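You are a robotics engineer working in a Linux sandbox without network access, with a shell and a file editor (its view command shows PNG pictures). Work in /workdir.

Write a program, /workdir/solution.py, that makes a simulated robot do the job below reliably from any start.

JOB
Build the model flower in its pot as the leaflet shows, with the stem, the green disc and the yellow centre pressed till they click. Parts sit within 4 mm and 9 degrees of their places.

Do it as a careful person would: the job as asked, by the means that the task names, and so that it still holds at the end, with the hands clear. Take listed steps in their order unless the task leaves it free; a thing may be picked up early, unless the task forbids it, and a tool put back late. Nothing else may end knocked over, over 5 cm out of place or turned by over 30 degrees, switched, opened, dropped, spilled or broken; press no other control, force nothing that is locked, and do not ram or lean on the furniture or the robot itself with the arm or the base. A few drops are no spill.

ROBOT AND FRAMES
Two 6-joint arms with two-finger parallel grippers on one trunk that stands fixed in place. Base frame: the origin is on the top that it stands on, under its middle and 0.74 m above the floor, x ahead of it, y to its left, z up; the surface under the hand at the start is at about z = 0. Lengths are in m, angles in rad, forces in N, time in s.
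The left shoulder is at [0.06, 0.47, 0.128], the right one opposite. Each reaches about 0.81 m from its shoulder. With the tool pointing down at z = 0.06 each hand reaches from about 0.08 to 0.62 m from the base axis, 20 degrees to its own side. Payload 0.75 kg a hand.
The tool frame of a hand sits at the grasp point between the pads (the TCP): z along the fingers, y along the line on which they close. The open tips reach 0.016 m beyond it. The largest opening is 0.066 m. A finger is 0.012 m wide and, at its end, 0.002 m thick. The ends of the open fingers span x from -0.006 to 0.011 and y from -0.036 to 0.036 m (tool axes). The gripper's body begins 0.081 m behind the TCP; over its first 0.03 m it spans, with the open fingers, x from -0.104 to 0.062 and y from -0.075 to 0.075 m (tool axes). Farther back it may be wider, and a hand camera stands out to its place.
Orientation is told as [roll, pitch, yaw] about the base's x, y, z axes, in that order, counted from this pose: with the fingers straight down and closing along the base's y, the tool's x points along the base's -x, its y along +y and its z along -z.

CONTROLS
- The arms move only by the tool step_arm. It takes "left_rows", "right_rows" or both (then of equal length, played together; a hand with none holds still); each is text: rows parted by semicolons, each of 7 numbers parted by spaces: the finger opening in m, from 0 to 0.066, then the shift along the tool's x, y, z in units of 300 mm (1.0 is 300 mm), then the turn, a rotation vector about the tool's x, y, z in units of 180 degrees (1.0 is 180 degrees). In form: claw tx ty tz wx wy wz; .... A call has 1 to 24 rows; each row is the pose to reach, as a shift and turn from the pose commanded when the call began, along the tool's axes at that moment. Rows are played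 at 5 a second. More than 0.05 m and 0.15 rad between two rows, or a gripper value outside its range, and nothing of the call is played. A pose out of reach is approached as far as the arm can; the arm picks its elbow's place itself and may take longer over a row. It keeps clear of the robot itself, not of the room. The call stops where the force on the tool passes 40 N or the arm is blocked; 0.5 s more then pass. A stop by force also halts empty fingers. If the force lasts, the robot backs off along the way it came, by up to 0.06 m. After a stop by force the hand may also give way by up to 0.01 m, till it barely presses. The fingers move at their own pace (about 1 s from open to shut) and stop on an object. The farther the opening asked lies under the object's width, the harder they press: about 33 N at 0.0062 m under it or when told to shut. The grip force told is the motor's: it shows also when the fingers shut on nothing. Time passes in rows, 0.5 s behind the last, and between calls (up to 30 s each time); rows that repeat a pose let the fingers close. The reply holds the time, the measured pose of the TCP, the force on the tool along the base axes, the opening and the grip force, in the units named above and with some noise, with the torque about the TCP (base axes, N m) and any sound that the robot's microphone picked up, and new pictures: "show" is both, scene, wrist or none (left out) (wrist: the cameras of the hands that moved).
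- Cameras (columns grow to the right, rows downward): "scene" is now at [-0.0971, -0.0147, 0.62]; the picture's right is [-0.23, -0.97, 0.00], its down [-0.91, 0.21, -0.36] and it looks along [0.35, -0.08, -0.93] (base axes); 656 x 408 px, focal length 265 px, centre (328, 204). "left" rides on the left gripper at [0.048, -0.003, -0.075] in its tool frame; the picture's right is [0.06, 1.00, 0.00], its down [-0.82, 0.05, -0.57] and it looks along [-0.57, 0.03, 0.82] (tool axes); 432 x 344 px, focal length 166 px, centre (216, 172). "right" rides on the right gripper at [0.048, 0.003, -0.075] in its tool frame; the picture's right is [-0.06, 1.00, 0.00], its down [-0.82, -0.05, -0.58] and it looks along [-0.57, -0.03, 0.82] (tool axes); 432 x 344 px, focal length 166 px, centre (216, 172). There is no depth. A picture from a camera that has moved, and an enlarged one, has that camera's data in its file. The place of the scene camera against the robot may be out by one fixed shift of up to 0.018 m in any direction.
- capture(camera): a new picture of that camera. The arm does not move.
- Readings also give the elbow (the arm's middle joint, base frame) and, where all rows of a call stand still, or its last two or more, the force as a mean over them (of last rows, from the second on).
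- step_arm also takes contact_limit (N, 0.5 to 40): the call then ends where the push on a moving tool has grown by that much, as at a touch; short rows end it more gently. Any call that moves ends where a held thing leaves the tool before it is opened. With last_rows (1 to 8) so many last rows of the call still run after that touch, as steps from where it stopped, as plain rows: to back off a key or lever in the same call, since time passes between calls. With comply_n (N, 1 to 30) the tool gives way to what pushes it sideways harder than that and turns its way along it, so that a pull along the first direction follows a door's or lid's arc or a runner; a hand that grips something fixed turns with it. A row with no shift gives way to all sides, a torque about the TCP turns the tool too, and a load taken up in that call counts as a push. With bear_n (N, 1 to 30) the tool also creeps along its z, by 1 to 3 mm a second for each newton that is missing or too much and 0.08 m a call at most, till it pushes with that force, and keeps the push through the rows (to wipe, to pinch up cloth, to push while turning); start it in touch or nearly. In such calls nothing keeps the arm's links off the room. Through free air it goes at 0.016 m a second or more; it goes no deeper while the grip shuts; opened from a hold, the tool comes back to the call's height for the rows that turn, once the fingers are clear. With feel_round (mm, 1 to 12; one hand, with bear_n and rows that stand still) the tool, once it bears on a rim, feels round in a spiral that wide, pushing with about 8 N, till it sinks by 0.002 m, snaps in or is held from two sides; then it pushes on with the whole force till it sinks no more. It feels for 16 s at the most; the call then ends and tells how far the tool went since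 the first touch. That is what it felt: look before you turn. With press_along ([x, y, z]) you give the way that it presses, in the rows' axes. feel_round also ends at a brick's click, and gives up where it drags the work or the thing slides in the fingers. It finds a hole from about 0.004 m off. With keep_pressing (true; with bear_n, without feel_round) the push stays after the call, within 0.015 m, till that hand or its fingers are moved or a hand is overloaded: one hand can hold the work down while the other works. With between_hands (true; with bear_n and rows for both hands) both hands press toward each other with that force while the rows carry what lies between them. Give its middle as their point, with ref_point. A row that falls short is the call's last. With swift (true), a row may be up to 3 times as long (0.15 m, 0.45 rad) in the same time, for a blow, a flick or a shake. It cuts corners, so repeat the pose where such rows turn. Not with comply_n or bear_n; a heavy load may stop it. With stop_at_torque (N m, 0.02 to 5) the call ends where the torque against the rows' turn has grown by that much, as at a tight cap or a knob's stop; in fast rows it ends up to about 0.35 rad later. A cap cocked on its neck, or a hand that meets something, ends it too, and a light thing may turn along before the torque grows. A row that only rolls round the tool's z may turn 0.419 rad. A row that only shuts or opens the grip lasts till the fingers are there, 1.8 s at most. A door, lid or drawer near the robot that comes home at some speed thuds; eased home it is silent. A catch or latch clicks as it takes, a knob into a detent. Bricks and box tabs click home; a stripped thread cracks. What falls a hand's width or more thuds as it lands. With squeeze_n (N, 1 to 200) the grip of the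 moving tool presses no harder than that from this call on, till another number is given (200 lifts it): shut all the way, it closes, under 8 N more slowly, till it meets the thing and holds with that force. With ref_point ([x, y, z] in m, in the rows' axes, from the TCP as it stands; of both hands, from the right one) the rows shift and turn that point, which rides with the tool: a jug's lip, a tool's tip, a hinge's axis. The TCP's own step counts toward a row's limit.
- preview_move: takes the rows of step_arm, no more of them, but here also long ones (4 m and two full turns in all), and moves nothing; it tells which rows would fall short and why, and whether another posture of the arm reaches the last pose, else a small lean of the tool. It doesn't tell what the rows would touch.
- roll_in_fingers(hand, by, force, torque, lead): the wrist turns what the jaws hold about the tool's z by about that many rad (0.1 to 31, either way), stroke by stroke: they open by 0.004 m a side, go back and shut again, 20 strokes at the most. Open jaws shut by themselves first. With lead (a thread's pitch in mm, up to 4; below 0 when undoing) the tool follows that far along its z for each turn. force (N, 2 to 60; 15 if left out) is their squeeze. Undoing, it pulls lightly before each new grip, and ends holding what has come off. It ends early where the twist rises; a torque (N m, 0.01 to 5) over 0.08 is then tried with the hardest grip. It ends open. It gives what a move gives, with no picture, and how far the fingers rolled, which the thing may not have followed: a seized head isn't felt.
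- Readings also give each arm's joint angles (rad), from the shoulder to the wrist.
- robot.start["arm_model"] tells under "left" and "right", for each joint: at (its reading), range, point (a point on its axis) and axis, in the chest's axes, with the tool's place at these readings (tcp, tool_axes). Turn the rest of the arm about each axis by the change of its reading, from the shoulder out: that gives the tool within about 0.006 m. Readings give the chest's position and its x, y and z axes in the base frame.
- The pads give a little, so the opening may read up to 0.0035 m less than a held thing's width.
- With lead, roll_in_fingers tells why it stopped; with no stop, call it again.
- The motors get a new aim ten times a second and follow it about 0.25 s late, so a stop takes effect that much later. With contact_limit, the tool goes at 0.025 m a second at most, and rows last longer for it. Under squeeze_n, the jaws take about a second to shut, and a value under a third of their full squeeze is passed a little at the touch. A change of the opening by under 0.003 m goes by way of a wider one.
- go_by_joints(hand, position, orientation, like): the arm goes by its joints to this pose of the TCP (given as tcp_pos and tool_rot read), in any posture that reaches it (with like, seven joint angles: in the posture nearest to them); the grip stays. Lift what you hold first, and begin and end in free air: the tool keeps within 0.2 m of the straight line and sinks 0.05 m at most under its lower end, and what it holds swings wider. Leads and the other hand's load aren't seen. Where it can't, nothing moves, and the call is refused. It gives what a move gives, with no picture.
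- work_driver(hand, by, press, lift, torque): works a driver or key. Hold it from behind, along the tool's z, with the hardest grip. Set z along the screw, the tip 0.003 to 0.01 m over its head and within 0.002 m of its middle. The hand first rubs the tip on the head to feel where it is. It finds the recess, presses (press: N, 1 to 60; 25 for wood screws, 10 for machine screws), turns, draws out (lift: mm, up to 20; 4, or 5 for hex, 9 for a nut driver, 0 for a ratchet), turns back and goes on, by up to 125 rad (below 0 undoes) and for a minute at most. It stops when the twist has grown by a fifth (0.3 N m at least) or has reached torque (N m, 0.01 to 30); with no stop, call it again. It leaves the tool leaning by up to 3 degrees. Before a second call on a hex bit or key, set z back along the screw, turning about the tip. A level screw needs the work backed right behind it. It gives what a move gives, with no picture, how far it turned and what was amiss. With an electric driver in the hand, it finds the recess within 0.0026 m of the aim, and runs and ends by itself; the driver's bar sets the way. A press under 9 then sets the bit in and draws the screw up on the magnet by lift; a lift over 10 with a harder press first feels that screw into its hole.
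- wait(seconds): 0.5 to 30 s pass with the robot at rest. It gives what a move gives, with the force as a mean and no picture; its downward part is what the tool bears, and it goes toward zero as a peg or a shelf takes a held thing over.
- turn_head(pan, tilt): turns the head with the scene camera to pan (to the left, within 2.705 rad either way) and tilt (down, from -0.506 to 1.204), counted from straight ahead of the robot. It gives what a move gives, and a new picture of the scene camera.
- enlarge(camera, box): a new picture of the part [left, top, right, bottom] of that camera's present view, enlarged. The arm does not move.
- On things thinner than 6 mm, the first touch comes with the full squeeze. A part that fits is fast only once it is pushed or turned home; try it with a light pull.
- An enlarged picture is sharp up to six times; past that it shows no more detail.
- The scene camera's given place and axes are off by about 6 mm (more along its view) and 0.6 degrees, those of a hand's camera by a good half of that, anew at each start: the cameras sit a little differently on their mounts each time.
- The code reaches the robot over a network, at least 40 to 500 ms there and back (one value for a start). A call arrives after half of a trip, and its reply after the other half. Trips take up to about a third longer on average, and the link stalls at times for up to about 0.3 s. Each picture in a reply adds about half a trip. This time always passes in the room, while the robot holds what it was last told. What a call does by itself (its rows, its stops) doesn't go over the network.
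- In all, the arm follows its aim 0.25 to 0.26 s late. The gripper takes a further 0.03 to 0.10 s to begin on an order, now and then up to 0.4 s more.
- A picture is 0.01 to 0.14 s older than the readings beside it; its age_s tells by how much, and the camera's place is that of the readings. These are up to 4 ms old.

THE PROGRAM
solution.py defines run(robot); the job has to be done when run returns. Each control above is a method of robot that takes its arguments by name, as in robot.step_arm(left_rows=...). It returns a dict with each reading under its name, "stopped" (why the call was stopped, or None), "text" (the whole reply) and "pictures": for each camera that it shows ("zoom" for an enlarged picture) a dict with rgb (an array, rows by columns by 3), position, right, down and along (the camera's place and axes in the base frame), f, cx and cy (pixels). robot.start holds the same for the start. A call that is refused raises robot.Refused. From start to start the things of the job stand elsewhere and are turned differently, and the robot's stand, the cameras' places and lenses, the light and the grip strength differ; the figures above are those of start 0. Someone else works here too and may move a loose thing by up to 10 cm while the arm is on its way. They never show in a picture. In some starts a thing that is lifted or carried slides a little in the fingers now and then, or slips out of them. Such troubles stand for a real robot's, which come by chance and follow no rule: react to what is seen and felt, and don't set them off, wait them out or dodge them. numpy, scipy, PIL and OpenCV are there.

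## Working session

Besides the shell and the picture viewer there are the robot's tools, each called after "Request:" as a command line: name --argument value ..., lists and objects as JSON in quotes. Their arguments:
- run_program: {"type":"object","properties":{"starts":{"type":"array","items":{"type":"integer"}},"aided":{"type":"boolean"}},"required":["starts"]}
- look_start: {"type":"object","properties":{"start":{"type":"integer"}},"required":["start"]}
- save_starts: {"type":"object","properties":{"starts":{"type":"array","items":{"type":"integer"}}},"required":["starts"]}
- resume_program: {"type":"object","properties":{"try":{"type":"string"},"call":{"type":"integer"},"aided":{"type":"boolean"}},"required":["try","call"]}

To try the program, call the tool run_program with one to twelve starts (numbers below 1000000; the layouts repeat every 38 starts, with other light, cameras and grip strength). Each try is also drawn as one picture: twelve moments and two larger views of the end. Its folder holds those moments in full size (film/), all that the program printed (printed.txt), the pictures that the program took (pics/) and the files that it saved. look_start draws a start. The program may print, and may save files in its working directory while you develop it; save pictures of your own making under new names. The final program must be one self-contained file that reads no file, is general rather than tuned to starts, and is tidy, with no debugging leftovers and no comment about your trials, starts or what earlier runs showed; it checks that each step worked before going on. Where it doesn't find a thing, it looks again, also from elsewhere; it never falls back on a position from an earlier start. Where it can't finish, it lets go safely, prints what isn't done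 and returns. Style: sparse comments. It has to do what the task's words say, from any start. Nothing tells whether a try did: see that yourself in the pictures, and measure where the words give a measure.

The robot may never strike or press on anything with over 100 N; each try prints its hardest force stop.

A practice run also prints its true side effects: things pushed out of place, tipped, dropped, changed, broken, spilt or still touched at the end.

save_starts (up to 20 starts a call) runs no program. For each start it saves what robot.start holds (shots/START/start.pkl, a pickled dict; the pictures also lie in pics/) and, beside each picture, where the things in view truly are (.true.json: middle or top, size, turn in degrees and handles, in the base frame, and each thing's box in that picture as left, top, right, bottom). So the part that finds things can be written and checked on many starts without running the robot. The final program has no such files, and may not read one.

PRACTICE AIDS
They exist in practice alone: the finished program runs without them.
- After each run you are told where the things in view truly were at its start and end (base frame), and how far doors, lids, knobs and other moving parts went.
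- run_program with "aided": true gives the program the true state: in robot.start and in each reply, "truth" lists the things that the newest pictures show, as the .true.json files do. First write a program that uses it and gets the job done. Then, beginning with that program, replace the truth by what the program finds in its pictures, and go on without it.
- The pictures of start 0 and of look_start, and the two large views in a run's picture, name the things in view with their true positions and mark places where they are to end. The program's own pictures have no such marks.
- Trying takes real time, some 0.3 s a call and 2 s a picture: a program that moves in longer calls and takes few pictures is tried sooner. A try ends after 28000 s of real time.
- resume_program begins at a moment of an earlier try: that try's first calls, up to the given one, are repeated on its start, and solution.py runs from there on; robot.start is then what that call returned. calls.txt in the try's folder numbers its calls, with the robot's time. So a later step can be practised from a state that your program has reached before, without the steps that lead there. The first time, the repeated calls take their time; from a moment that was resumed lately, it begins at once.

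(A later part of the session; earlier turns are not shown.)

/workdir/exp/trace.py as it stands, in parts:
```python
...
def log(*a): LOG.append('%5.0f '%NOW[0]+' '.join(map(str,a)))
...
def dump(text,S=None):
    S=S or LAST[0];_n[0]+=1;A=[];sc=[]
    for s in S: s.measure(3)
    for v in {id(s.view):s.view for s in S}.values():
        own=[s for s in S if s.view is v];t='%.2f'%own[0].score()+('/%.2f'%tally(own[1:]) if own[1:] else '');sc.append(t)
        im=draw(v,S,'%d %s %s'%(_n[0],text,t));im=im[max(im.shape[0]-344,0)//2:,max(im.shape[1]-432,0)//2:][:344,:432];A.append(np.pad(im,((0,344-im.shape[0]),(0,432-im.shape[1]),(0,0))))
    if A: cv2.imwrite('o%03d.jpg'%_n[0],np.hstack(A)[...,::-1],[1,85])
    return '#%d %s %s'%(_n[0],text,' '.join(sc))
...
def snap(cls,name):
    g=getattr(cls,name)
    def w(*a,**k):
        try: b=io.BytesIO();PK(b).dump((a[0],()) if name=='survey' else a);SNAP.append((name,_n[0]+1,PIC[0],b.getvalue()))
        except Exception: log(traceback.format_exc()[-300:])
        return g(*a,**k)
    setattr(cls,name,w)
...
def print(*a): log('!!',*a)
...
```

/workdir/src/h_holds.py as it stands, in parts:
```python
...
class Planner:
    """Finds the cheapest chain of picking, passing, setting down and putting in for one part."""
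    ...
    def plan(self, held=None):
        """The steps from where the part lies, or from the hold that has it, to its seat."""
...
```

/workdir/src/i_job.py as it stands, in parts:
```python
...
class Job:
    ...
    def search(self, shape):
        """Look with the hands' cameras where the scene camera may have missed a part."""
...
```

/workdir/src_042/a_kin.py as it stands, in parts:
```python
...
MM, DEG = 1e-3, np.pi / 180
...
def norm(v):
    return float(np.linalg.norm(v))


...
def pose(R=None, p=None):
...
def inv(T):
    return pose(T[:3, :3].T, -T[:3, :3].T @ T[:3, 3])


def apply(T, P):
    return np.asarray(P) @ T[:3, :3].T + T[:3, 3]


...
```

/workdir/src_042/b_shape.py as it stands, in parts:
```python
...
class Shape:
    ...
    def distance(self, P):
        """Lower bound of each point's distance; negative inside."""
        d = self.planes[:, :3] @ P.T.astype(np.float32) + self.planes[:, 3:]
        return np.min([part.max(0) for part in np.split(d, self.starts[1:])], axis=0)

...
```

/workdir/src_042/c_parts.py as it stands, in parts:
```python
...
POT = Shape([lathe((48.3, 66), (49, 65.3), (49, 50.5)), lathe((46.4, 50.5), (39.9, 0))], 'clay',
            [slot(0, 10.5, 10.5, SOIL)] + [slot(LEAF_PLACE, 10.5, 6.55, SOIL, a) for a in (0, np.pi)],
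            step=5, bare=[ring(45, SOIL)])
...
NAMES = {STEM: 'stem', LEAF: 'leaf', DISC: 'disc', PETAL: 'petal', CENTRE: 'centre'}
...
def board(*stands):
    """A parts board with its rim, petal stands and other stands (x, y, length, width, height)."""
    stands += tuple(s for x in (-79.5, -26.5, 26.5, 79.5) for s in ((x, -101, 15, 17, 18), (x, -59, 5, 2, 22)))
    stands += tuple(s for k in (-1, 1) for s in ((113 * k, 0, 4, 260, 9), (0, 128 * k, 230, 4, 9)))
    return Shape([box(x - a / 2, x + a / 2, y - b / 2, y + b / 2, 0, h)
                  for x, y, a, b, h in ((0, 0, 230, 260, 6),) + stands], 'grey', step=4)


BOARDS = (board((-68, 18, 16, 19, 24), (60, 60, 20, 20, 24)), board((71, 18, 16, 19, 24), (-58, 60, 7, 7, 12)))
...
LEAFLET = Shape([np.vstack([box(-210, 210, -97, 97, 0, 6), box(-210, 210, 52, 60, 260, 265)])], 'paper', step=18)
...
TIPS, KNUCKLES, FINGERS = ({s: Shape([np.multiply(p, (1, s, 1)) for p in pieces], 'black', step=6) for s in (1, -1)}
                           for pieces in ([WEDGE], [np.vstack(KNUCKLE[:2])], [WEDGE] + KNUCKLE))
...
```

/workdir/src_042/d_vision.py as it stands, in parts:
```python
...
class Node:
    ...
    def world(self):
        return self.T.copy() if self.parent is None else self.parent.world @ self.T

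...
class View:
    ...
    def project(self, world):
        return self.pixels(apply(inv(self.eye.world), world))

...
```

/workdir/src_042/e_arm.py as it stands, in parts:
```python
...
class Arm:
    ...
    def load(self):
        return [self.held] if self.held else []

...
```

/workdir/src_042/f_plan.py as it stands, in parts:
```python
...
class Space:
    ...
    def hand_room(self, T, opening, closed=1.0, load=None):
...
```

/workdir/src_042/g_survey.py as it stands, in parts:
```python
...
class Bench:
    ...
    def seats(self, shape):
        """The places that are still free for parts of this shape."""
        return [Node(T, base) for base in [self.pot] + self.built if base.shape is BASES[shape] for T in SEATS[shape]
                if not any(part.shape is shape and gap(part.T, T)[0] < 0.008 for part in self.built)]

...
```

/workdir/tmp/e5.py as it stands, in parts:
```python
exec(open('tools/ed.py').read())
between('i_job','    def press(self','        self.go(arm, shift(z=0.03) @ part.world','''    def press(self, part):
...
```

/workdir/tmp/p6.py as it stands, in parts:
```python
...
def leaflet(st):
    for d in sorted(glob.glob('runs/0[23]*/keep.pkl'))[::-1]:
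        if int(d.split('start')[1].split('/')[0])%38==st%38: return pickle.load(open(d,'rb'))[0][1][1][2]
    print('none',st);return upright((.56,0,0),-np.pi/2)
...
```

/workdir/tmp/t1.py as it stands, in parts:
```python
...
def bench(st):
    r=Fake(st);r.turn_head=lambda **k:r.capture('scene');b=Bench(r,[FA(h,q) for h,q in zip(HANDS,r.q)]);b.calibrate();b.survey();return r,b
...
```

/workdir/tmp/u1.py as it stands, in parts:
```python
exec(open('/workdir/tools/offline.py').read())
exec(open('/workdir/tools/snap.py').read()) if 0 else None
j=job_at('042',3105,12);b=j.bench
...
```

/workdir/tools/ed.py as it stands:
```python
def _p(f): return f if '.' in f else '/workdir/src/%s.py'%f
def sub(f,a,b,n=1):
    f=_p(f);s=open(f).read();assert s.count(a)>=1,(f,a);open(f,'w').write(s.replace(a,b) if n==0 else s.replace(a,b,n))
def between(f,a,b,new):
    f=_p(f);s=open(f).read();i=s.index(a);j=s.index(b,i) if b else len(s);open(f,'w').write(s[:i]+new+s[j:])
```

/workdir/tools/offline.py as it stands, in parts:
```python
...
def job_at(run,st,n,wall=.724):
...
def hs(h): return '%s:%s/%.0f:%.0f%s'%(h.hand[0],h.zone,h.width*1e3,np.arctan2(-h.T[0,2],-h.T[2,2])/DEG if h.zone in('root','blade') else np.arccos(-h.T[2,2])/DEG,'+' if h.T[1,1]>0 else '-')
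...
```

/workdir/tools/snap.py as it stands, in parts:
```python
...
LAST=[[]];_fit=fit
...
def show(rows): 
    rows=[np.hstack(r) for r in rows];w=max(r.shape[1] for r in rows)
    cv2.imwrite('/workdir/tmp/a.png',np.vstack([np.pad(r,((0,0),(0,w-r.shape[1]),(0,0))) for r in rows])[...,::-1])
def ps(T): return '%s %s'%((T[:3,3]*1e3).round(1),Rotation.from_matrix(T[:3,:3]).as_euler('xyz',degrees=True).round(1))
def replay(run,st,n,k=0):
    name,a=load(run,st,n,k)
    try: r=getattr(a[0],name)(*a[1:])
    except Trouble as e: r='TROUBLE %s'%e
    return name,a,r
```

```bash
cd /workdir && cat tools/snap.py; cat src/d_vision.py
```

```text
exec(open('/workdir/tools/offline.py').read())
import io
SHAPES=ALLS+[PALM,UPPER_LINK,FORE_LINK,PLATE,TURRET,MAST,FINGERS[1],FINGERS[-1]]
class PR(FR):
    def __init__(s,run,st):
        FR.__init__(s,st);s.F=sorted(glob.glob('/workdir/runs/%s_start%d/pics/*.png'%(run,st)),key=lambda f:int(os.path.basename(f).split('_')[0]))[3:];s.i=0
    def nxt(s,k): s.i+=1;return {'pictures':{k:loadpic(s.F[s.i-1])}}
    def turn_head(s,**k): return s.nxt('scene')
    def capture(s,camera): return s.nxt(camera)
    def enlarge(s,camera,box): return s.nxt('zoom')
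_R=[None]
def _ss(s,d):
    s.__dict__.update(d)
    if d.get('index') is not None: s.rgb=np.asarray(loadpic(_R[0].F[d['index']])['rgb'],np.float32)
    if 'cast' not in d: s.cast=CAST(s)
VIEWS=[]
def CAST(s): VIEWS.append(s);return (0,0)
View.__setstate__=_ss
@functools.cache
def snaps(run,st): return pickle.load(open('/workdir/runs/%s_start%d/snap.pkl'%(run,st),'rb')),PR(run,st)
def load(run,st,n,k=0):
    S,r=snaps(run,st);name,_,i,data=[s for s in S if s[1]==n][k];r.i=i;_R[0]=r
    class U(pickle.Unpickler):
        def persistent_load(s,p): return r if p=='robot' else SHAPES[p] if isinstance(p,int) else globals()[p]
    VIEWS.clear();a=U(io.BytesIO(data)).load();b=getattr(a[0],'bench',a[0])
    if VIEWS and not os.environ.get('NOCAST'):
        C={c:colour_cast(np.float32(loadpic('/workdir/runs/%s_start%d/pics/000_%s.png'%(run,st,c))['rgb'])) for c in ('scene','left','right')}
        for v in VIEWS:
            v.white_things=[b.leaflet];v.cast=C['scene'] if v.eye is b.scene.eye else C[min(b.arms,key=lambda m:np.abs(m.eye.T-v.eye.T).sum()).hand]
    return name,a
LAST=[[]];_fit=fit
def fit(sights,*a,**k): LAST[0]=sights;return _fit(sights,*a,**k)
def overlay(S=None,text='',at=None,k=1,size=(432,344),plain=False):
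    S=S or LAST[0];A=[]
    for s in S: s.measure(3)
    for v in {id(s.view):s.view for s in S}.values():
        c=np.array([v.w,v.h])/2 if at is None else v.project(at);o=np.array(size)/2-k*c
        im=cv2.warpAffine(np.clip(255*(v.rgb/255)**.7,0,255).astype('u1'),np.array([[k,0,o[0]],[0,k,o[1]]],float),size,flags=cv2.INTER_CUBIC)
        for si in S:
            if si.view is v and not plain:
                for (P,n,e,c),m in zip(si.sets,si.matches()):
                    for a,b in zip(np.clip(v.pixels(apply(v.seen(si.node),P))*k+o,-9,3000),m):
                        cv2.circle(im,tuple(np.round(a*16).astype(int).tolist()),12,(0,60,255) if b>0.5 else (255,0,0),-1,cv2.LINE_AA,4)
        cv2.putText(im,text,(3,14),0,0.45,(255,255,0),1);A.append(im)
    return A
def show(rows): 
    rows=[np.hstack(r) for r in rows];w=max(r.shape[1] for r in rows)
    cv2.imwrite('/workdir/tmp/a.png',np.vstack([np.pad(r,((0,0),(0,w-r.shape[1]),(0,0))) for r in rows])[...,::-1])
def ps(T): return '%s %s'%((T[:3,3]*1e3).round(1),Rotation.from_matrix(T[:3,:3]).as_euler('xyz',degrees=True).round(1))
def replay(run,st,n,k=0):
    name,a=load(run,st,n,k)
    try: r=getattr(a[0],name)(*a[1:])
    except Trouble as e: r='TROUBLE %s'%e
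    return name,a,r


# ---------------------------------------------------------------- pictures

def ramp(x, lo, hi):
    return np.clip((x - lo) / (hi - lo), 0, 1)


def grown(mask, pixels):
    return cv2.dilate(mask, cv2.getStructuringElement(cv2.MORPH_ELLIPSE, (2 * int(pixels) + 1,) * 2))


def camera_pose(picture):
    u, _, vt = np.linalg.svd(np.c_[picture['right'], picture['down'], picture['along']])
    return pose(u @ vt, picture['position'])


class Node:
    """A pose relative to a parent, with a shape if it can be seen."""

    def __init__(self, T=None, parent=None, shape=None):
        self.T = np.eye(4) if T is None else T.copy()
        self.parent, self.shape = parent, shape

    @property
    def world(self):
        return self.T.copy() if self.parent is None else self.parent.world @ self.T

    @property
    def middle(self):
        return apply(self.world, self.shape.middle)

    def put(self, world):
        self.T = world.copy() if self.parent is None else inv(self.parent.world) @ world

    def attach(self, parent):
        world, self.parent = self.world, parent
        self.put(world)

    def follows(self, node):
        return self is node or (self.parent is not None and self.parent.follows(node))


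def hues(rgb):
    """Each pixel's red and blue against its green, and its red and green levels."""
    r, g, b = cv2.split(cv2.GaussianBlur(rgb, (0, 0), 0.7))
    return np.log((r + 6) / (g + 6)), np.log((b + 6) / (g + 6)), r, g


def colour_cast(rgb):
    """How much redder and bluer a camera shows the green table than it is."""
    red, blue, _, g = hues(rgb)
    table = (np.abs(red + blue + 0.25) < 0.1) & (np.abs(red - blue - 0.15) < 0.35) & (g > 50)
    return (np.median(red[table]) + 0.045, np.median(blue[table]) + 0.187) if table.mean() > 0.03 else (0, 0)


class View:
    """A picture and the node of the camera that took it; like is an earlier view from the same camera."""

    def __init__(self, picture, eye, like=None):
        self.eye = eye
        self.rgb = np.asarray(picture['rgb'], np.float32)
        self.h, self.w = self.rgb.shape[:2]
        self.f, self.c = picture['f'], np.array([picture['cx'], picture['cy']]) - 0.5
        self.cast, self.white_things = (like.cast, like.white_things) if like else (colour_cast(self.rgb), [])
        self.maps = {}

    def pixels(self, P):
        return self.f * P[..., :2] / np.maximum(P[..., 2:], 1e-3) + self.c

    def project(self, world):
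        return self.pixels(apply(inv(self.eye.world), world))

    def seen(self, node):
        return inv(self.eye.world) @ node.world

    def scale(self, node):
        return self.f / max(apply(self.seen(node), node.shape.middle)[2], 0.03)

    def on_plane(self, uv, z):
        C = self.eye.world
        uv = (np.asarray(uv, float) - self.c) / self.f
        ray = np.concatenate([uv, np.ones_like(uv[..., :1])], -1) @ C[:3, :3].T
        return C[:3, 3] + ray * (z - C[2, 3]) / np.minimum(ray[..., 2:], -1e-3)

    def inside(self, uv, margin=0):
        return np.all((uv >= margin) & (uv <= np.array([self.w, self.h]) - 1 - margin), axis=-1)

    def sample(self, image, uv):
        uv = uv.astype(np.float32)
        return cv2.remap(image, uv[..., 0], uv[..., 1], cv2.INTER_LINEAR, borderMode=cv2.BORDER_REPLICATE)

    def shrunk(self, k):
        rgb = cv2.resize(self.rgb[:self.h // k * k, :self.w // k * k], None, fx=1 / k, fy=1 / k,
                         interpolation=cv2.INTER_AREA)
        cx, cy = (self.c + 0.5) / k
        return View({'rgb': rgb, 'f': self.f / k, 'cx': cx, 'cy': cy}, self.eye, self)

    def overhead(self):
        """The table as this camera would see it when looking straight down."""
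        x, y = GRID
        rgb = self.sample(self.rgb, self.project(np.stack([x, y, 0 * x], -1)))
        p = self.eye.world[:3, 3]
        return View({'rgb': rgb, 'f': p[2] / CELL, 'cx': (WIDE - p[1]) / CELL + 0.5, 'cy': (FAR - p[0]) / CELL + 0.5},
                    Node(pose(-np.c_[EY, EX, EZ], p)), self)

    def tint(self, name):
        """How much each pixel has the named colour, from 0 to 1."""
        if name not in self.maps:
            red, blue, r, g = hues(self.rgb)
            unclipped = ramp(g, 252, 232)
            red, blue = red - unclipped * self.cast[0], blue - unclipped * self.cast[1]
            self.maps[name] = TINTS[name](red, blue, np.maximum(r, g)).astype(np.float32)
            if name == 'pink':
                self.maps[name] = np.maximum(self.maps[name], self.glare())
        return self.maps[name]

    def glare(self):
        """Petals that a lamp burns out: small white patches over the table with no more green than pink around."""
        white, eye = self.tint('white'), self.eye.world[:3, 3]
        _, labels, stats, middles = cv2.connectedComponentsWithStats(grown(np.uint8(white > 0.3), 2))
        P = self.on_plane(np.nan_to_num(middles), 0)
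        petal = stats[:, cv2.CC_STAT_AREA] * (max(eye[2] - 0.26, 0.08) / self.f) ** 2 < 2600 * MM ** 2
        petal &= (NEAR < P[:, 0]) & (P[:, 0] < 0.58) & (np.abs(P[:, 1]) < WIDE)
        petal &= ~hidden(eye, P, self.white_things, 0.01)
        petal &= np.bincount(labels.ravel(), (self.tint('pink') - self.tint('green')).ravel()) >= 0
        return grown(white * petal[labels], 1)

    def hollows(self, size):
        """How much darker each pixel is than its surroundings, from 0 to 1."""
        size = 4 * int(size / 4) + 5
        if size not in self.maps:
            grey = cv2.GaussianBlur(self.rgb[..., :2].mean(2), (0, 0), 0.7)
            around = cv2.morphologyEx(grey, cv2.MORPH_CLOSE, np.ones((size, size), np.uint8))
            self.maps[size] = ramp((grey + 2) / (around + 2), 0.84, 0.6).astype(np.float32)
        return self.maps[size]

    def hulls(self, node):
        T = self.seen(node)
        for piece in node.shape.pieces:
            P = apply(T, piece)
            if P[:, 2].max() > 0.01:
                uv = np.clip(self.pixels(P), -2e4, 2e4)
                order = cv2.convexHull(uv.astype(np.float32), returnPoints=False)[:, 0]
                yield piece[order], uv[order]

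    def facing(self, node, loops):
        T = self.seen(node)
        eye = inv(T)[:3, 3]
        return [(h, np.clip(self.pixels(apply(T, h)), -2e4, 2e4)) for h in loops
                if unit(np.cross(h[1] - h[0], h[2] - h[1])) @ unit(eye - h[0]) > 0.2]

    def paint(self, loops):
        image = np.zeros((self.h, self.w), np.uint8)
        for _, uv in loops:
            cv2.fillConvexPoly(image, np.round(uv * 16).astype(np.int32), 1, cv2.LINE_8, 4)
        return image

    def mask(self, nodes):
        return self.paint(hull for node in nodes for hull in self.hulls(node))

    def coloured(self, nodes):
        return self.mask(nodes) * (1 - self.paint(b for node in nodes for b in self.facing(node, node.shape.bare)))

    def holes(self, nodes):
        return self.paint(hole for node in nodes for hole in self.facing(node, node.shape.holes))


TINTS = {
    'pink': lambda r, b, v: ramp(r + b, 0.11 - 0.07 * ramp(v, 190, 250), 0.24 - 0.14 * ramp(v, 190, 250))
    * ramp(b + 0.27 * r, -0.11, -0.04) * ramp(v, 25, 45),
    'green': lambda r, b, v: ramp(-r - b, 0.42 - 0.12 * ramp(v, 220, 255), 0.66 - 0.2 * ramp(v, 220, 255))
    * ramp(-r, 0.02, 0.1),
    'yellow': lambda r, b, v: ramp(-b - 1.4 * r, 0.2, 0.42) * ramp(r, -0.08, -0.02) * ramp(-b, 0.33, 0.5),
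    'clay': lambda r, b, v: ramp(r - b, 0.6 - 0.33 * ramp(v, 200, 248), 0.8 - 0.4 * ramp(v, 200, 248))
    * ramp(-b - 0.3 * r, 0, 0.08) * ramp(-b - 1.4 * r, 0.2, 0.05),
    'grey': lambda r, b, v: ramp(np.abs(r + b), 0.16, 0.08) * ramp(np.abs(r - b - 0.12), 0.4, 0.3),
    'paper': lambda r, b, v: ramp(np.abs(r + b), 0.16, 0.08) * ramp(v, 135, 170),
    'white': lambda r, b, v: ramp(np.minimum(r + b, b), -0.11, -0.05) * ramp(v, 238, 250),
    'black': lambda r, b, v: ramp(v, 120, 80) * ramp(np.abs(r + b), 0.25, 0.15),
}


def hidden(eye, P, blockers, grow=0.0):
    """Which world points cannot be seen from eye."""
    out = np.zeros(len(P), bool)
    length = np.linalg.norm(P - eye, axis=1)
    ray = (P - eye) / length[:, None]
    for node in blockers:
        T = node.world
        to = apply(T, node.shape.middle) - eye
        along = np.clip(ray @ to, 0, length)
        near = ~out & (np.linalg.norm(to - ray * along[:, None], axis=1) < node.shape.radius + grow)
        if near.any():
            out[near] = node.shape.hides(apply(inv(T), eye), apply(inv(T), P[near]), grow)
    return out


# ---------------------------------------------------------------- fitting shapes to pictures

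def along_loops(loops, spacing):
    """Evenly spread points on closed outlines, with outward normals in the picture."""
    A = np.vstack([P for P, _ in loops])
    B = np.vstack([np.roll(P, -1, 0) for P, _ in loops])
    d = np.vstack([(np.roll(uv, -1, 0) - uv) * np.sign(cv2.contourArea(uv.astype(np.float32), True))
                   for _, uv in loops])
    length = np.minimum(np.linalg.norm(d, axis=1), 900)
    ends = np.cumsum(length)
    s = np.arange(spacing / 2, ends[-1], spacing)
    i = np.searchsorted(ends, s)
    return B[i] + (A[i] - B[i]) * ((ends[i] - s) / length[i])[:, None], unit(d[i, ::-1] * [1, -1])


def trace(view, tint, uv, normal, reach):
    """Offset along each normal to where the tint ends, and how clear that edge is."""
    side = 3 if reach < 12 else 5
    steps = np.arange(-reach - side, reach + side) + 0.5
    across = uv[:, None] + normal[:, None] * steps[:, None]
    total = np.cumsum(np.pad(view.sample(tint, across), ((0, 0), (1, 0))), 1)
    within = (total[:, side:-side] - total[:, :-2 * side]) / side
    drop = within - (total[:, 2 * side:] - total[:, side:-side]) / side
    if reach < 7:
        rgb = np.log(view.sample(view.rgb, across) + 20)
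        contrast = np.linalg.norm(rgb[:, 1:-4] + rgb[:, 2:-3] - rgb[:, 3:-2] - rgb[:, 4:-1], axis=2)
        drop += (0.15 + 0.3 * within) * contrast / (contrast + 0.25)
    offsets = np.arange(-reach, reach + 1)
    best = np.argmax(drop * (1 - 0.35 * np.abs(offsets) / reach), 1)
    clear, offset = drop[np.arange(len(uv)), best], offsets[best].astype(float)
    if reach < 12:
        for half in (2.5, 2.0):
            fine = np.linspace(-half, half, 9)
            rgb = view.sample(view.rgb, uv[:, None] + normal[:, None] * (offset[:, None] + fine)[..., None])
            change = rgb[:, -1] - rgb[:, 0]
            slope = np.maximum(np.einsum('nkc,nc->nk', np.diff(rgb, axis=1), change), 0) ** 2 + 1e-6
            offset += slope @ (fine[1:] + fine[:-1]) / 2 / slope.sum(1)
    return offset, ramp(clear, 0.15, 0.5)


class Sight:
    """The edges of one shape in one picture."""

    def __init__(self, view, node, blockers=(), grow=0.6 * MM):
        self.view, self.node, self.grow = view, node, grow
        self.blockers = [b for b in blockers if b is not node and b is not view.eye.parent]
        self.sets = []

    def outlines(self, spacing):
        view, shape, T = self.view, self.node.shape, self.view.seen(self.node)
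        hulls = list(view.hulls(self.node))
        if not hulls:
            return
        P, normal = along_loops(hulls, spacing)
        uv = view.pixels(apply(T, P))
        keep = view.inside(uv, 4) & (apply(T, P)[:, 2] > 0.035)
        out = np.round(uv[keep] + 1.8 * normal[keep]).astype(int)
        keep[keep] = view.mask([self.node])[out[:, 1], out[:, 0]] == 0
        yield P[keep], normal[keep], view.tint(shape.tint)
        holes = view.facing(self.node, shape.holes)
        if holes:
            P, normal = along_loops(holes, spacing * 0.6)
            keep = view.inside(view.pixels(apply(T, P)), 4) & ~shape.hides(inv(T)[:3, 3], P, -0.1 * MM, 1)
            corners = np.vstack([h for h, _ in holes if len(h) == 4] + [np.ones(3)])
            keep &= np.linalg.norm(P[:, None] - corners, axis=2).min(1) > 0.8 * MM
            yield P[keep], normal[keep], view.hollows(15 * MM * view.scale(self.node))

    def measure(self, reach):
        view, self.sets = self.view, []
        for P, normal, tint in self.outlines(3.5 if reach < 8 else 6):
            keep = ~hidden(view.eye.world[:3, 3], apply(self.node.world, P), self.blockers, self.grow)
            if keep.sum() > 2:
                P, normal = P[keep], normal[keep]
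                uv = view.pixels(apply(view.seen(self.node), P))
                offset, clear = trace(view, tint, uv, normal, reach)
                self.sets.append((P, normal, uv + normal * offset[:, None], clear))

    def errors(self):
        T = self.view.seen(self.node)
        return [((self.view.pixels(apply(T, P)) - edge) * normal).sum(1) for P, normal, edge, _ in self.sets]

    def matches(self, tolerance=1.2):
        """For the silhouette and the holes: how well each point lies on an edge."""
        return [(s[3] > 0.3) / (1 + (e / tolerance) ** 4) for s, e in zip(self.sets, self.errors())]

    def score(self, tolerance=1.2):
        found = np.concatenate(self.matches(tolerance) + [np.zeros(3)])
        return float(found.mean())


def step_of(T0, T):
    D = inv(T0) @ T
    return np.r_[D[:3, 3], rotvec(D)]


def slack(mm, deg):
    """A prior's weight matrix from standard deviations along and about the node's own axes."""
    return np.diag(1 / np.r_[np.ones(3) * mm * MM, np.ones(3) * deg * DEG])


def fit(sights, free, reaches=(10, 6, 4, 3), prior=None):
    """Move the free nodes (node: prior weights) until the shapes lie on the edges."""
    nodes = list(free)
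    prior = {node: (prior or {}).get(node, node.T).copy() for node in nodes}
    size = 6 * len(nodes)
    for reach in reaches:
        for sight in sights:
            sight.measure(reach)
        for soft in (0.6 * reach, 0.35 * reach, 0.22 * reach):
            H, g = np.zeros((size, size)), np.zeros(size)
            for k, node in enumerate(nodes):
                part, W = slice(6 * k, 6 * k + 6), free[node].T @ free[node]
                H[part, part] += W
                g[part] += W @ step_of(prior[node], node.T)
            for sight in sights:
                C = sight.view.eye.world
                for (P, normal, _, clear), error in zip(sight.sets, sight.errors()):
                    X = apply(sight.node.world, P)
                    c = apply(inv(C), X)
                    pull = np.c_[normal, -(normal * c[:, :2]).sum(1) / c[:, 2]] * sight.view.f / c[:, 2:]
                    pull = pull @ C[:3, :3].T
                    J = np.zeros((len(P), size))
                    for k, node in enumerate(nodes):
                        sign = sight.node.follows(node) - sight.view.eye.follows(node)
                        if sign:
                            N = node.world
                            J[:, 6 * k:6 * k + 3] = sign * pull @ N[:3, :3]
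                            J[:, 6 * k + 3:6 * k + 6] = sign * np.cross(X - N[:3, 3], pull) @ N[:3, :3]
                    w = clear / (1 + (error / soft) ** 2) ** 2 / (0.3 * reach) ** 2
                    # All edges of a set may be off by one common fraction of a pixel.
                    common, total = w @ J, w.sum() + 1 / 0.3 ** 2
                    H += (J.T * w) @ J - np.outer(common, common) / total
                    g += (J.T * w) @ error - common * (w @ error) / total
            for node, d in zip(nodes, -np.linalg.solve(H, g).reshape(-1, 6)):
                d = d / max(1, norm(d[3:]) / 0.25)
                node.T = node.T @ pose(rot(d[3:]), d[:3])


def best_shifts(view, nodes, blockers, reach, count=2):
    """Sideways shifts in the world, up to reach, that lay the nodes on their colours."""
    k = 2
    scale = view.scale(nodes[0])
    pad = int(min(reach * scale, 200) / k) + 1

    def small(image):
        return cv2.resize(image.astype(np.float32), (view.w // k, view.h // k), interpolation=cv2.INTER_AREA)

    def agreement(image, mask):
        mask = small(mask)
        stamp = mask - 0.8 * cv2.GaussianBlur(mask, (0, 0), 5)
        image = np.pad((small(image) - 0.3) * known, pad)
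        return cv2.matchTemplate(image, cv2.GaussianBlur(stamp, (0, 0), 1.5), cv2.TM_CCORR)

    known = 1 - small(view.mask(blockers))
    total = agreement(view.hollows(15 * MM * scale), view.holes(nodes))
    for tint in {node.shape.tint for node in nodes}:
        total += agreement(view.tint(tint), view.coloured([node for node in nodes if node.shape.tint == tint]))
    v, u = np.mgrid[-pad:pad + 1, -pad:pad + 1]
    total -= (0.15 * np.abs(total).max() + 1e-3) * (u ** 2 + v ** 2) / pad ** 2
    peaks = np.flatnonzero(total == cv2.dilate(total, np.ones((9, 9), np.uint8)))
    return [view.eye.world[:3, :2] @ [u.flat[i], v.flat[i]] * k / scale
            for i in peaks[np.argsort(-total.flat[peaks])[:count]]]


def tally(sights, tolerance=1.2):
    """The share of all the sights' points that lie on an edge."""
    return float(np.concatenate([m for s in sights for m in s.matches(tolerance)] + [np.zeros(8)]).mean())


def edge_count(sights):
    return sum(len(edges[0]) for sight in sights for edges in sight.sets)


def lock_on(targets, mover, blockers, reach, weights):
    """Move what carries the nodes or the camera until each target (view, nodes, what is in front) matches."""
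    groups = [[Sight(view, node, blockers) for node in nodes] for view, nodes, _ in targets]
    shifts = [[d if nodes[0].follows(mover) else -d for d in best_shifts(view, nodes, front, reach)]
              for view, nodes, front in targets]
    sideways = [view.eye.world[:3, :2] @ view.eye.world[:3, :2].T for view, _, _ in targets]
    tries = [np.linalg.solve(sideways[i] + sideways[j] + 0.05 * np.eye(3), shifts[i][0] + shifts[j][0])
             for i, j in itertools.combinations(range(len(targets)), 2)]
    start, best = mover.world, (-1, None)
    for d in tries + [found[0] for found in shifts] + [np.zeros(3)] + [d for found in shifts for d in found[1:]]:
        mover.put(pose(p=d) @ start)
        fit(sum(groups, []), {mover: weights}, (14, 8, 5, 3))
        counts = np.array([1 + edge_count(group) for group in groups])
        match = np.average([tally(group) for group in groups], weights=counts / (counts + 40))
        best = max(best, (match - 0.05 * (gap(start, mover.world)[0] / reach) ** 2, mover.world), key=lambda b: b[0])
        if best[0] > 0.72:
            break
    mover.put(best[1])
```

```bash
cd /workdir && cat > tmp/u2.py <<'E'
exec(open('/workdir/tools/snap.py').read())
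rows=[]
def wire(v,board,at,k,size=(640,420)):
    c=v.project(at);o=np.array(size)/2-k*c
    im=cv2.warpAffine(np.clip(255*(v.rgb/255)**.7,0,255).astype('u1'),np.array([[k,0,o[0]],[0,k,o[1]]],float),size,flags=cv2.INTER_CUBIC)
    for (a,b,z,col) in ((115,130,9,(255,0,0)),(111,126,9,(0,0,255)),(115,130,0,(255,255,0))):
        C=np.array([(a,b,z),(a,-b,z),(-a,-b,z),(-a,b,z)])*MM
        for i in range(4):
            P=apply(board.world,np.linspace(C[i],C[i-1],60))
            P=P[apply(inv(v.eye.world),P)[:,2]>.02]
            for p in v.project(P)*k+o: cv2.circle(im,tuple(np.clip(np.round(p*16),-999,99999).astype(int).tolist()),16,col,-1,cv2.LINE_AA,4)
    return im
name,a,r=replay('043',3105,12);b,part,scene,shots=a
print(ps(part.world),part.middle,ps(b.boards[1].T))
row=[wire(scene,b.boards[1],part.middle,1.8),wire(shots[0][0],b.boards[1],part.middle,2)]
rows.append(row)
row=[]
for n in (14,16):
    name,a,r=replay('043',3105,n);j=a[0];row.append(wire(LAST[0][0].view,j.bench.boards[1],a[2].middle,1.3));print(ps(a[2].world))
rows.append(row);show(rows)
E
rm -f tmp/a.png; python3 tmp/u2.py
```

```text
[ 456.2 -384.1   13.8] [ -0.3  50.2 -93.2] [ 0.454 -0.425  0.005] [ 319.9 -315.8   -0. ] [ -0.    0.  -97.7]
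[ 456.6 -383.6   13.5] [ -0.6  50.4 -93.5]
[ 456.8 -383.2   13.3] [ -0.8  50.5 -93.7]
```

View /workdir/tmp/a.png

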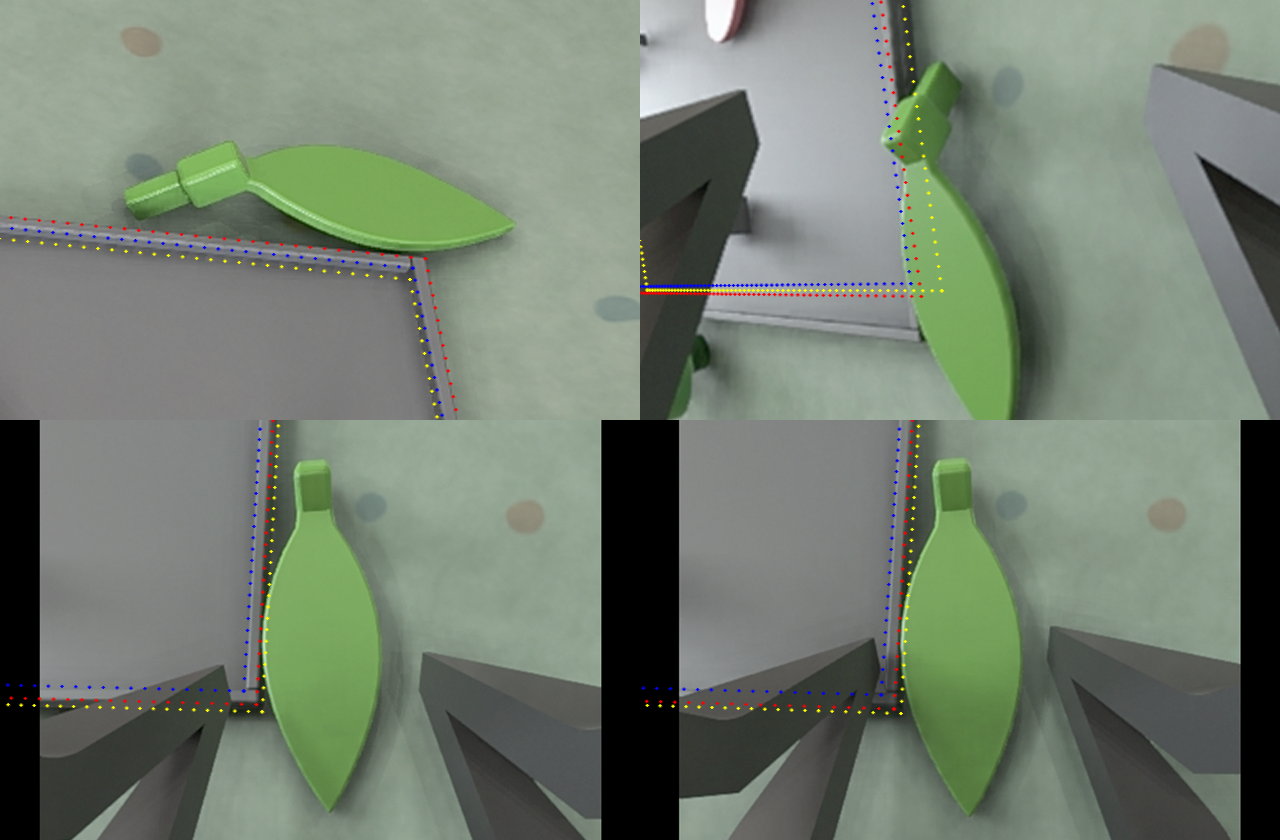

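```bash
cd /workdir && cat src/b_shape.py; cat > tmp/u3.py <<'E'
exec(open('/workdir/tools/offline.py').read())
D=BOARDS[1].dots/MM;print(len(D))
for name,m in (('y+',D[:,1]>125),('y-',D[:,1]<-125),('x+',D[:,0]>110),('x-',D[:,0]<-110)):
    k=1 if name[0]=='y' else 0
    print(name,collections.Counter(map(tuple,np.round(D[m][:,[k,2]]).astype(int).tolist())).most_common(8))
for s,n in list(NAMES.items())+[(POT,'pot'),(BOARDS[0],'b0'),(BOARDS[1],'b1'),(LEAFLET,'leaflet'),(FINGERS[1],'finger')]:
    from scipy.spatial import cKDTree
    print(n,len(s.dots),'worst corner gap %.1f'%(cKDTree(s.dots).query(s.points)[0].max()*1e3))
E
python3 tmp/u3.py
```

```text
# ---------------------------------------------------------------- shapes

class Shape:
    """A union of convex pieces, with its colour, its holes and the faces that lack the colour."""

    def __init__(self, pieces, tint=None, holes=(), step=4, bare=()):
        self.pieces = [np.asarray(p, float) * MM for p in pieces]
        self.holes = [np.asarray(h, float) * MM for h in holes]
        self.bare = [np.asarray(b, float) * MM for b in bare]
        self.tint, self.step = tint, step * MM
        self.points = np.vstack(self.pieces)
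        self.low, self.high = self.points.min(0), self.points.max(0)
        self.middle = (self.low + self.high) / 2
        self.radius = np.linalg.norm(self.points - self.middle, axis=1).max()
        planes = [np.unique(ConvexHull(p).equations.round(6), axis=0) for p in self.pieces]
        self.planes = np.vstack(planes).astype(np.float32)
        self.starts = np.cumsum([0] + [len(p) for p in planes[:-1]])

    def distance(self, P):
        """Lower bound of each point's distance; negative inside."""
        d = self.planes[:, :3] @ P.T.astype(np.float32) + self.planes[:, 3:]
        return np.min([part.max(0) for part in np.split(d, self.starts[1:])], axis=0)

    def hides(self, eye, P, grow=0.0, first=0):
        """Which of the points P lie behind the shape, seen from eye."""
        slope = self.planes[:, :3] @ (P - eye).T
        slope[np.abs(slope) < 1e-12] = 1e-12
        t = (grow - self.planes[:, :3] @ eye - self.planes[:, 3])[:, None] / slope
        enter = np.maximum.reduceat(np.where(slope < 0, t, 0), self.starts)
        leave = np.minimum.reduceat(np.where(slope > 0, t, 1), self.starts)
        return (enter < np.minimum(leave, 1))[first:].any(0)

    def dots(self):
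        """Points spread over the surface."""
        found, step = [], self.step
        for piece in self.pieces:
            for tri in piece[ConvexHull(piece).simplices]:
                n = int(2 * np.linalg.norm(tri - np.roll(tri, 1, 0), axis=1).max() / step) + 1
                i, j = np.triu_indices(n + 1)
                found.append(np.c_[i, j - i, n - j] / n @ tri)
        P = np.vstack([self.points] + found)
        P = P[self.distance(P) > -0.2 * MM]
        P = P[np.unique(np.round(P / step), axis=0, return_index=True)[1]]
        corners = np.unique(np.round(self.points / step * 3), axis=0, return_index=True)[1]
        return np.unique(np.vstack([P, self.points[corners]]), axis=0)


def box(x0, x1, y0, y1, z0, z1, bevel=0.0):
    P = np.array(list(itertools.product((x0, x1), (y0, y1), (z0, z1))), float)
    if not bevel:
        return P
    inward = np.sign(P.mean(0) - P) * bevel
    return np.vstack([P + inward * (1 - e) for e in np.eye(3)])


def ring(r, z, n=48):
    a = np.arange(n) * 2 * np.pi / n
    return np.c_[r * np.cos(a), r * np.sin(a), np.full(n, z)]


def lathe(*profile, n=48):
    return np.vstack([ring(r, z, n) for r, z in profile])


def slot(x, length, width, z, angle=0.0):
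    a, b = length / 2, width / 2
    return apply(turn(EZ, angle), [(x + a, b, z), (x - a, b, z), (x - a, -b, z), (x + a, -b, z)])


def blade(tip, slope, thick, stations):
    """A flat blade; stations are (distance from the tip, half width)."""
    c, s = np.cos(slope * DEG), np.sin(slope * DEG)
    cuts = [[(tip[0] - d * c + t * s, side * w, tip[1] - d * s - t * c) for side in (-1, 1) for t in (0, thick)]
            for d, w in stations]
    return [a + b for a, b in zip(cuts, cuts[1:])]
9923
y+ [((130, 6), 90), ((126, 6), 61), ((127, 0), 55), ((130, 2), 53), ((130, 0), 14), ((130, 4), 11), ((130, 1), 9), ((130, 3), 8)]
y- [((-130, 6), 89), ((-130, 2), 65), ((-130, 0), 64), ((-126, 6), 64), ((-126, 0), 60), ((-130, 9), 27), ((-130, 3), 7), ((-130, 4), 6)]
x+ [((111, 6), 126), ((115, 6), 87), ((115, 0), 68), ((111, 0), 65), ((115, 2), 44), ((115, 9), 5), ((111, 9), 2), ((111, 2), 2)]
x- [((-111, 6), 127), ((-115, 6), 67), ((-115, 0), 67), ((-115, 2), 65), ((-114, 0), 63), ((-115, 9), 6), ((-113, 2), 4), ((-113, 6), 2)]
stem 614 worst corner gap 0.8
leaf 453 worst corner gap 0.8
disc 756 worst corner gap 1.1
petal 237 worst corner gap 0.7
centre 547 worst corner gap 1.0
pot 1791 worst corner gap 0.0
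b0 10008 worst corner gap 0.0
b1 9923 worst corner gap 0.0
leaflet 1284 worst corner gap 0.0
finger 438 worst corner gap 0.0
```

```bash
cd /workdir && nproc; cat tools/lib.py | head -20; cat > tmp/u4.py <<'E'
import sys
exec(open('/workdir/tools/offline.py').read())
import re,multiprocessing as mp
BY={v:k for k,v in NAMES.items()}
def cases():
    seen=set()
    for f in sorted(glob.glob('/workdir/runs/03[2-9]_start*/log.txt')+glob.glob('/workdir/runs/04*_start*/log.txt'))[::-1]:
        run=f.split('runs/')[1][:3];st=int(f.split('start')[1].split('/')[0]);sv=None
        for l in open(f):
            m=re.search(r'#(\d+) survey',l)
            if m: sv=int(m[1])
            m=re.search(r'#(\d+) pin [\d. ]+ (\w+) (.*) ([\d.]+)$',l)
            if m and float(m[4])>.5:
                n=[[float(x) for x in g.split()] for g in re.findall(r'\[([-\d\. e]+)\]',l)]
                key=(st%38,m[2],round(n[0][0]/8),round(n[0][1]/8),round(n[1][2]/15),round(n[1][0]/15))
                if key in seen: continue
                seen.add(key);yield run,st,sv,int(m[1]),m[2],n
def setup(c):
    run,st,sv,k,name,n=c
    j=job_at(run,st,sv);b=j.bench;b.wall=b.leaflet.T[0,3]+.135
    T=pose(Rotation.from_euler('xyz',n[1],degrees=True).as_matrix(),np.array(n[0])*MM)
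    part=min((p for p in b.loose if p.shape is BY[name]),key=lambda p:norm(p.middle-apply(T,p.shape.middle)));part.T=T
    return j,part,Planner(b,part,{s:0 for s in b.seats(part.shape)},[],j.rng)
def one(c):
    try:
        j,part,P=setup(c)
        r=P.plan();s=r[0]
        return c,' '.join(x.kind+' '+hs(x.hold) for x in r),P.spaces[s.hold.hand].hand_room(part.world@s.hold.T,s.where,s.hold.width)*1e3
    except Trouble: return c,None,0
    except Exception as e: return c,'ERR %r'%e,0
if __name__=='__main__':
    C=list(cases())
    with mp.Pool(os.cpu_count()) as p: R=p.map(one,C,4)
    pickle.dump(R,open('/workdir/tmp/u4_%s.pkl'%sys.argv[1],'wb'))
    print(len(R),'none',[r[0] for r in R if r[1] is None],'err',[r[:2] for r in R if r[1] and r[1].startswith('ERR')][:3])
E
export OMP_NUM_THREADS=1 OPENBLAS_NUM_THREADS=1; time python3 tmp/u4.py old
```

```text
2
import glob,pickle,json,sys,time,os
for _f in sorted(glob.glob('/workdir/src/*.py')): exec(compile(open(_f).read(),_f,'exec'))
np.set_printoptions(precision=3,suppress=True,linewidth=170)
def pics(run):
    L=pickle.load(open(f'/workdir/runs/{run}/log.pkl','rb'))
    return [(l[1],list(l[3]['pictures'].values())[0],l[5],l) for l in L if l[3].get('pictures')]
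def loadpic(f):
    p=json.load(open(f[:-4]+'.json')); p['rgb']=cv2.imread(f)[...,::-1].copy(); return p
def save(f,im): cv2.imwrite(f,im[...,::-1])
def draw(view,sights,s=2,text=''):
    im=cv2.resize(np.clip(view.rgb,0,255).astype('u1'),None,fx=s,fy=s,interpolation=cv2.INTER_CUBIC)
    for si in sights:
        if si.view is not view: continue
        for (P,n,e,c),m in zip(si.sets,si.matches()):
            uv=view.pixels(apply(view.seen(si.node),P))
            for a,b in zip(uv,m):
                cv2.circle(im,tuple(np.round(((a+0.5)*s-0.5)*16).astype(int)),int(7*s),(0,60,255) if b>0.5 else (255,0,0),-1,cv2.LINE_AA,4)
    if text:
        cv2.putText(im,text,(3,14),0,0.45,(0,0,0),3);cv2.putText(im,text,(3,14),0,0.45,(255,255,0),1)
    return im
688 none [] err [(('040', 3046, 154, 155, 'petal', [[310.2, 52.8, 5.5], [178.9, -8.1, 46.8]]), "ERR ValueError('min() iterable argument is empty')"), (('039', 3032, 148, 149, 'petal', [[347.2, -49.6, 10.5], [-0.1, 18.8, 12.1]]), "ERR ValueError('min() iterable argument is empty')")]
real	2m56.792s
user	5m46.699s
sys	0m0.964s
```

```bash
cd /workdir && python3 - <<'E'
exec(open('tools/ed.py').read())
sub('b_shape',"""        P = P[self.distance(P) > -0.2 * MM]
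""","""        P = P[self.distance(P) > -0.2 * MM]
        P = P[np.argsort(-P[:, 2].round(5), kind='stable')]
""")
sub('b_shape','"""Points spread over the surface."""','"""Points spread over the surface: the corners, and the highest one in each cell."""')
E
python3 tmp/u3.py; export OMP_NUM_THREADS=1 OPENBLAS_NUM_THREADS=1; python3 tmp/u4.py new; python3 - <<'E'
import pickle
A=pickle.load(open('/workdir/tmp/u4_old.pkl','rb'));B=pickle.load(open('/workdir/tmp/u4_new.pkl','rb'))
d=[(a,b) for a,b in zip(A,B) if a[1]!=b[1]]
print(len(d),'changed')
for a,b in d:
    if not b[1] or len(a[1].split())!=len(b[1].split()) or a[1].split()[1].split(':')[1]!=b[1].split()[1].split(':')[1] or b[2]<0: print(a[0][:2],a[0][3:5],a[1],'%.1f =>'%a[2],b[1],'%.1f'%b[2])
print('neg room',sum(a[2]<0 for a in A),sum(b[2]<0 for b in B))
E
```

```text
9931
y+ [((126, 6), 91), ((130, 2), 70), ((126, 9), 61), ((130, 6), 35), ((130, 9), 11), ((130, 5), 11), ((130, 0), 9), ((126, 7), 9)]
y- [((-130, 6), 97), ((-130, 9), 91), ((-130, 2), 66), ((-126, 0), 56), ((-126, 6), 50), ((-126, 9), 8), ((-126, 7), 6), ((-130, 0), 5)]
x+ [((115, 6), 68), ((115, 9), 68), ((111, 9), 65), ((111, 0), 65), ((115, 2), 65), ((111, 6), 64), ((115, 0), 5), ((111, 2), 2)]
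x- [((-115, 6), 69), ((-115, 9), 69), ((-115, 2), 65), ((-111, 6), 65), ((-111, 9), 65), ((-111, 0), 65), ((-115, 0), 4), ((-113, 2), 2)]
stem 622 worst corner gap 0.8
leaf 482 worst corner gap 0.8
disc 784 worst corner gap 1.1
petal 286 worst corner gap 0.7
centre 679 worst corner gap 1.0
pot 1839 worst corner gap 0.0
b0 10016 worst corner gap 0.0
b1 9931 worst corner gap 0.0
leaflet 1286 worst corner gap 0.0
finger 456 worst corner gap 0.0
688 none [] err [(('040', 3046, 154, 155, 'petal', [[310.2, 52.8, 5.5], [178.9, -8.1, 46.8]]), "ERR ValueError('min() iterable argument is empty')"), (('039', 3032, 148, 149, 'petal', [[347.2, -49.6, 10.5], [-0.1, 18.8, 12.1]]), "ERR ValueError('min() iterable argument is empty')")]
36 changed
('043', 3105) (12, 'leaf') pick r:blade/34:-8- insert r:blade/34:-8- 2.3 => pick r:blade/34:7- insert r:blade/34:7- -0.4
('042', 3113) (157, 'petal') pick l:blade/26:-171- pass r:root/9:10+ insert r:root/9:10+ -1.1 => pick l:blade/26:-171+ pass r:root/9:28+ insert r:root/9:28+ -1.1
('042', 3112) (136, 'petal') pick r:root/9:-30+ insert r:root/9:-30+ 0.0 => pick r:blade/26:4+ rest r:root/9:-20+ insert r:root/9:-20+ 2.0
('040', 3066) (118, 'petal') pick r:blade/26:19+ rest l:root/9:10- insert l:root/9:10- 2.2 => pick l:root/9:28+ insert l:root/9:28+ 0.1
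('040', 3062) (30, 'leaf') pick l:blade/34:-68- rest r:blade/34:-8- insert r:blade/34:-8- 5.4 => pick l:root/10:-60- rest r:blade/34:-8- insert r:blade/34:-8- 11.8
('040', 3059) (147, 'petal') pick l:blade/26:34- rest l:root/9:-50+ rest r:root/9:10- insert r:root/9:10- 1.9 => pick l:blade/26:34- rest r:root/9:-10- insert r:root/9:-10- 1.9
('040', 3011) (25, 'leaf') pick r:blade/34:-53+ rest l:blade/34:-23- insert l:blade/34:-23- 5.8 => pick r:root/10:-45+ rest l:blade/34:-23- insert l:blade/34:-23- 13.2
('039', 3015) (23, 'leaf') pick r:blade/34:-53+ rest l:blade/34:-8- insert l:blade/34:-8- 3.6 => pick r:root/10:-45+ rest l:blade/34:-8- insert l:blade/34:-8- 13.8
('038', 2082) (153, 'petal') pick r:blade/26:149+ pass l:root/9:20+ insert l:root/9:20+ -0.7 => pick r:blade/26:149- pass l:root/9:20- insert l:root/9:20- -0.7
('038', 2032) (32, 'leaf') pick r:blade/34:-8+ insert r:blade/34:-8+ 1.0 => pick l:root/10:-45- pass r:blade/4:57- insert r:blade/4:57- 13.6
('038', 2032) (37, 'leaf') pick r:blade/34:-8+ insert r:blade/34:-8+ 1.6 => pick l:root/10:-45- pass r:blade/4:57- insert r:blade/4:57- 11.8
('038', 2032) (92, 'leaf') pick r:blade/34:-8+ insert r:blade/34:-8+ -0.7 => pick r:root/10:-15- pass l:blade/4:52- insert l:blade/4:52- 12.2
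neg room 12 15
```

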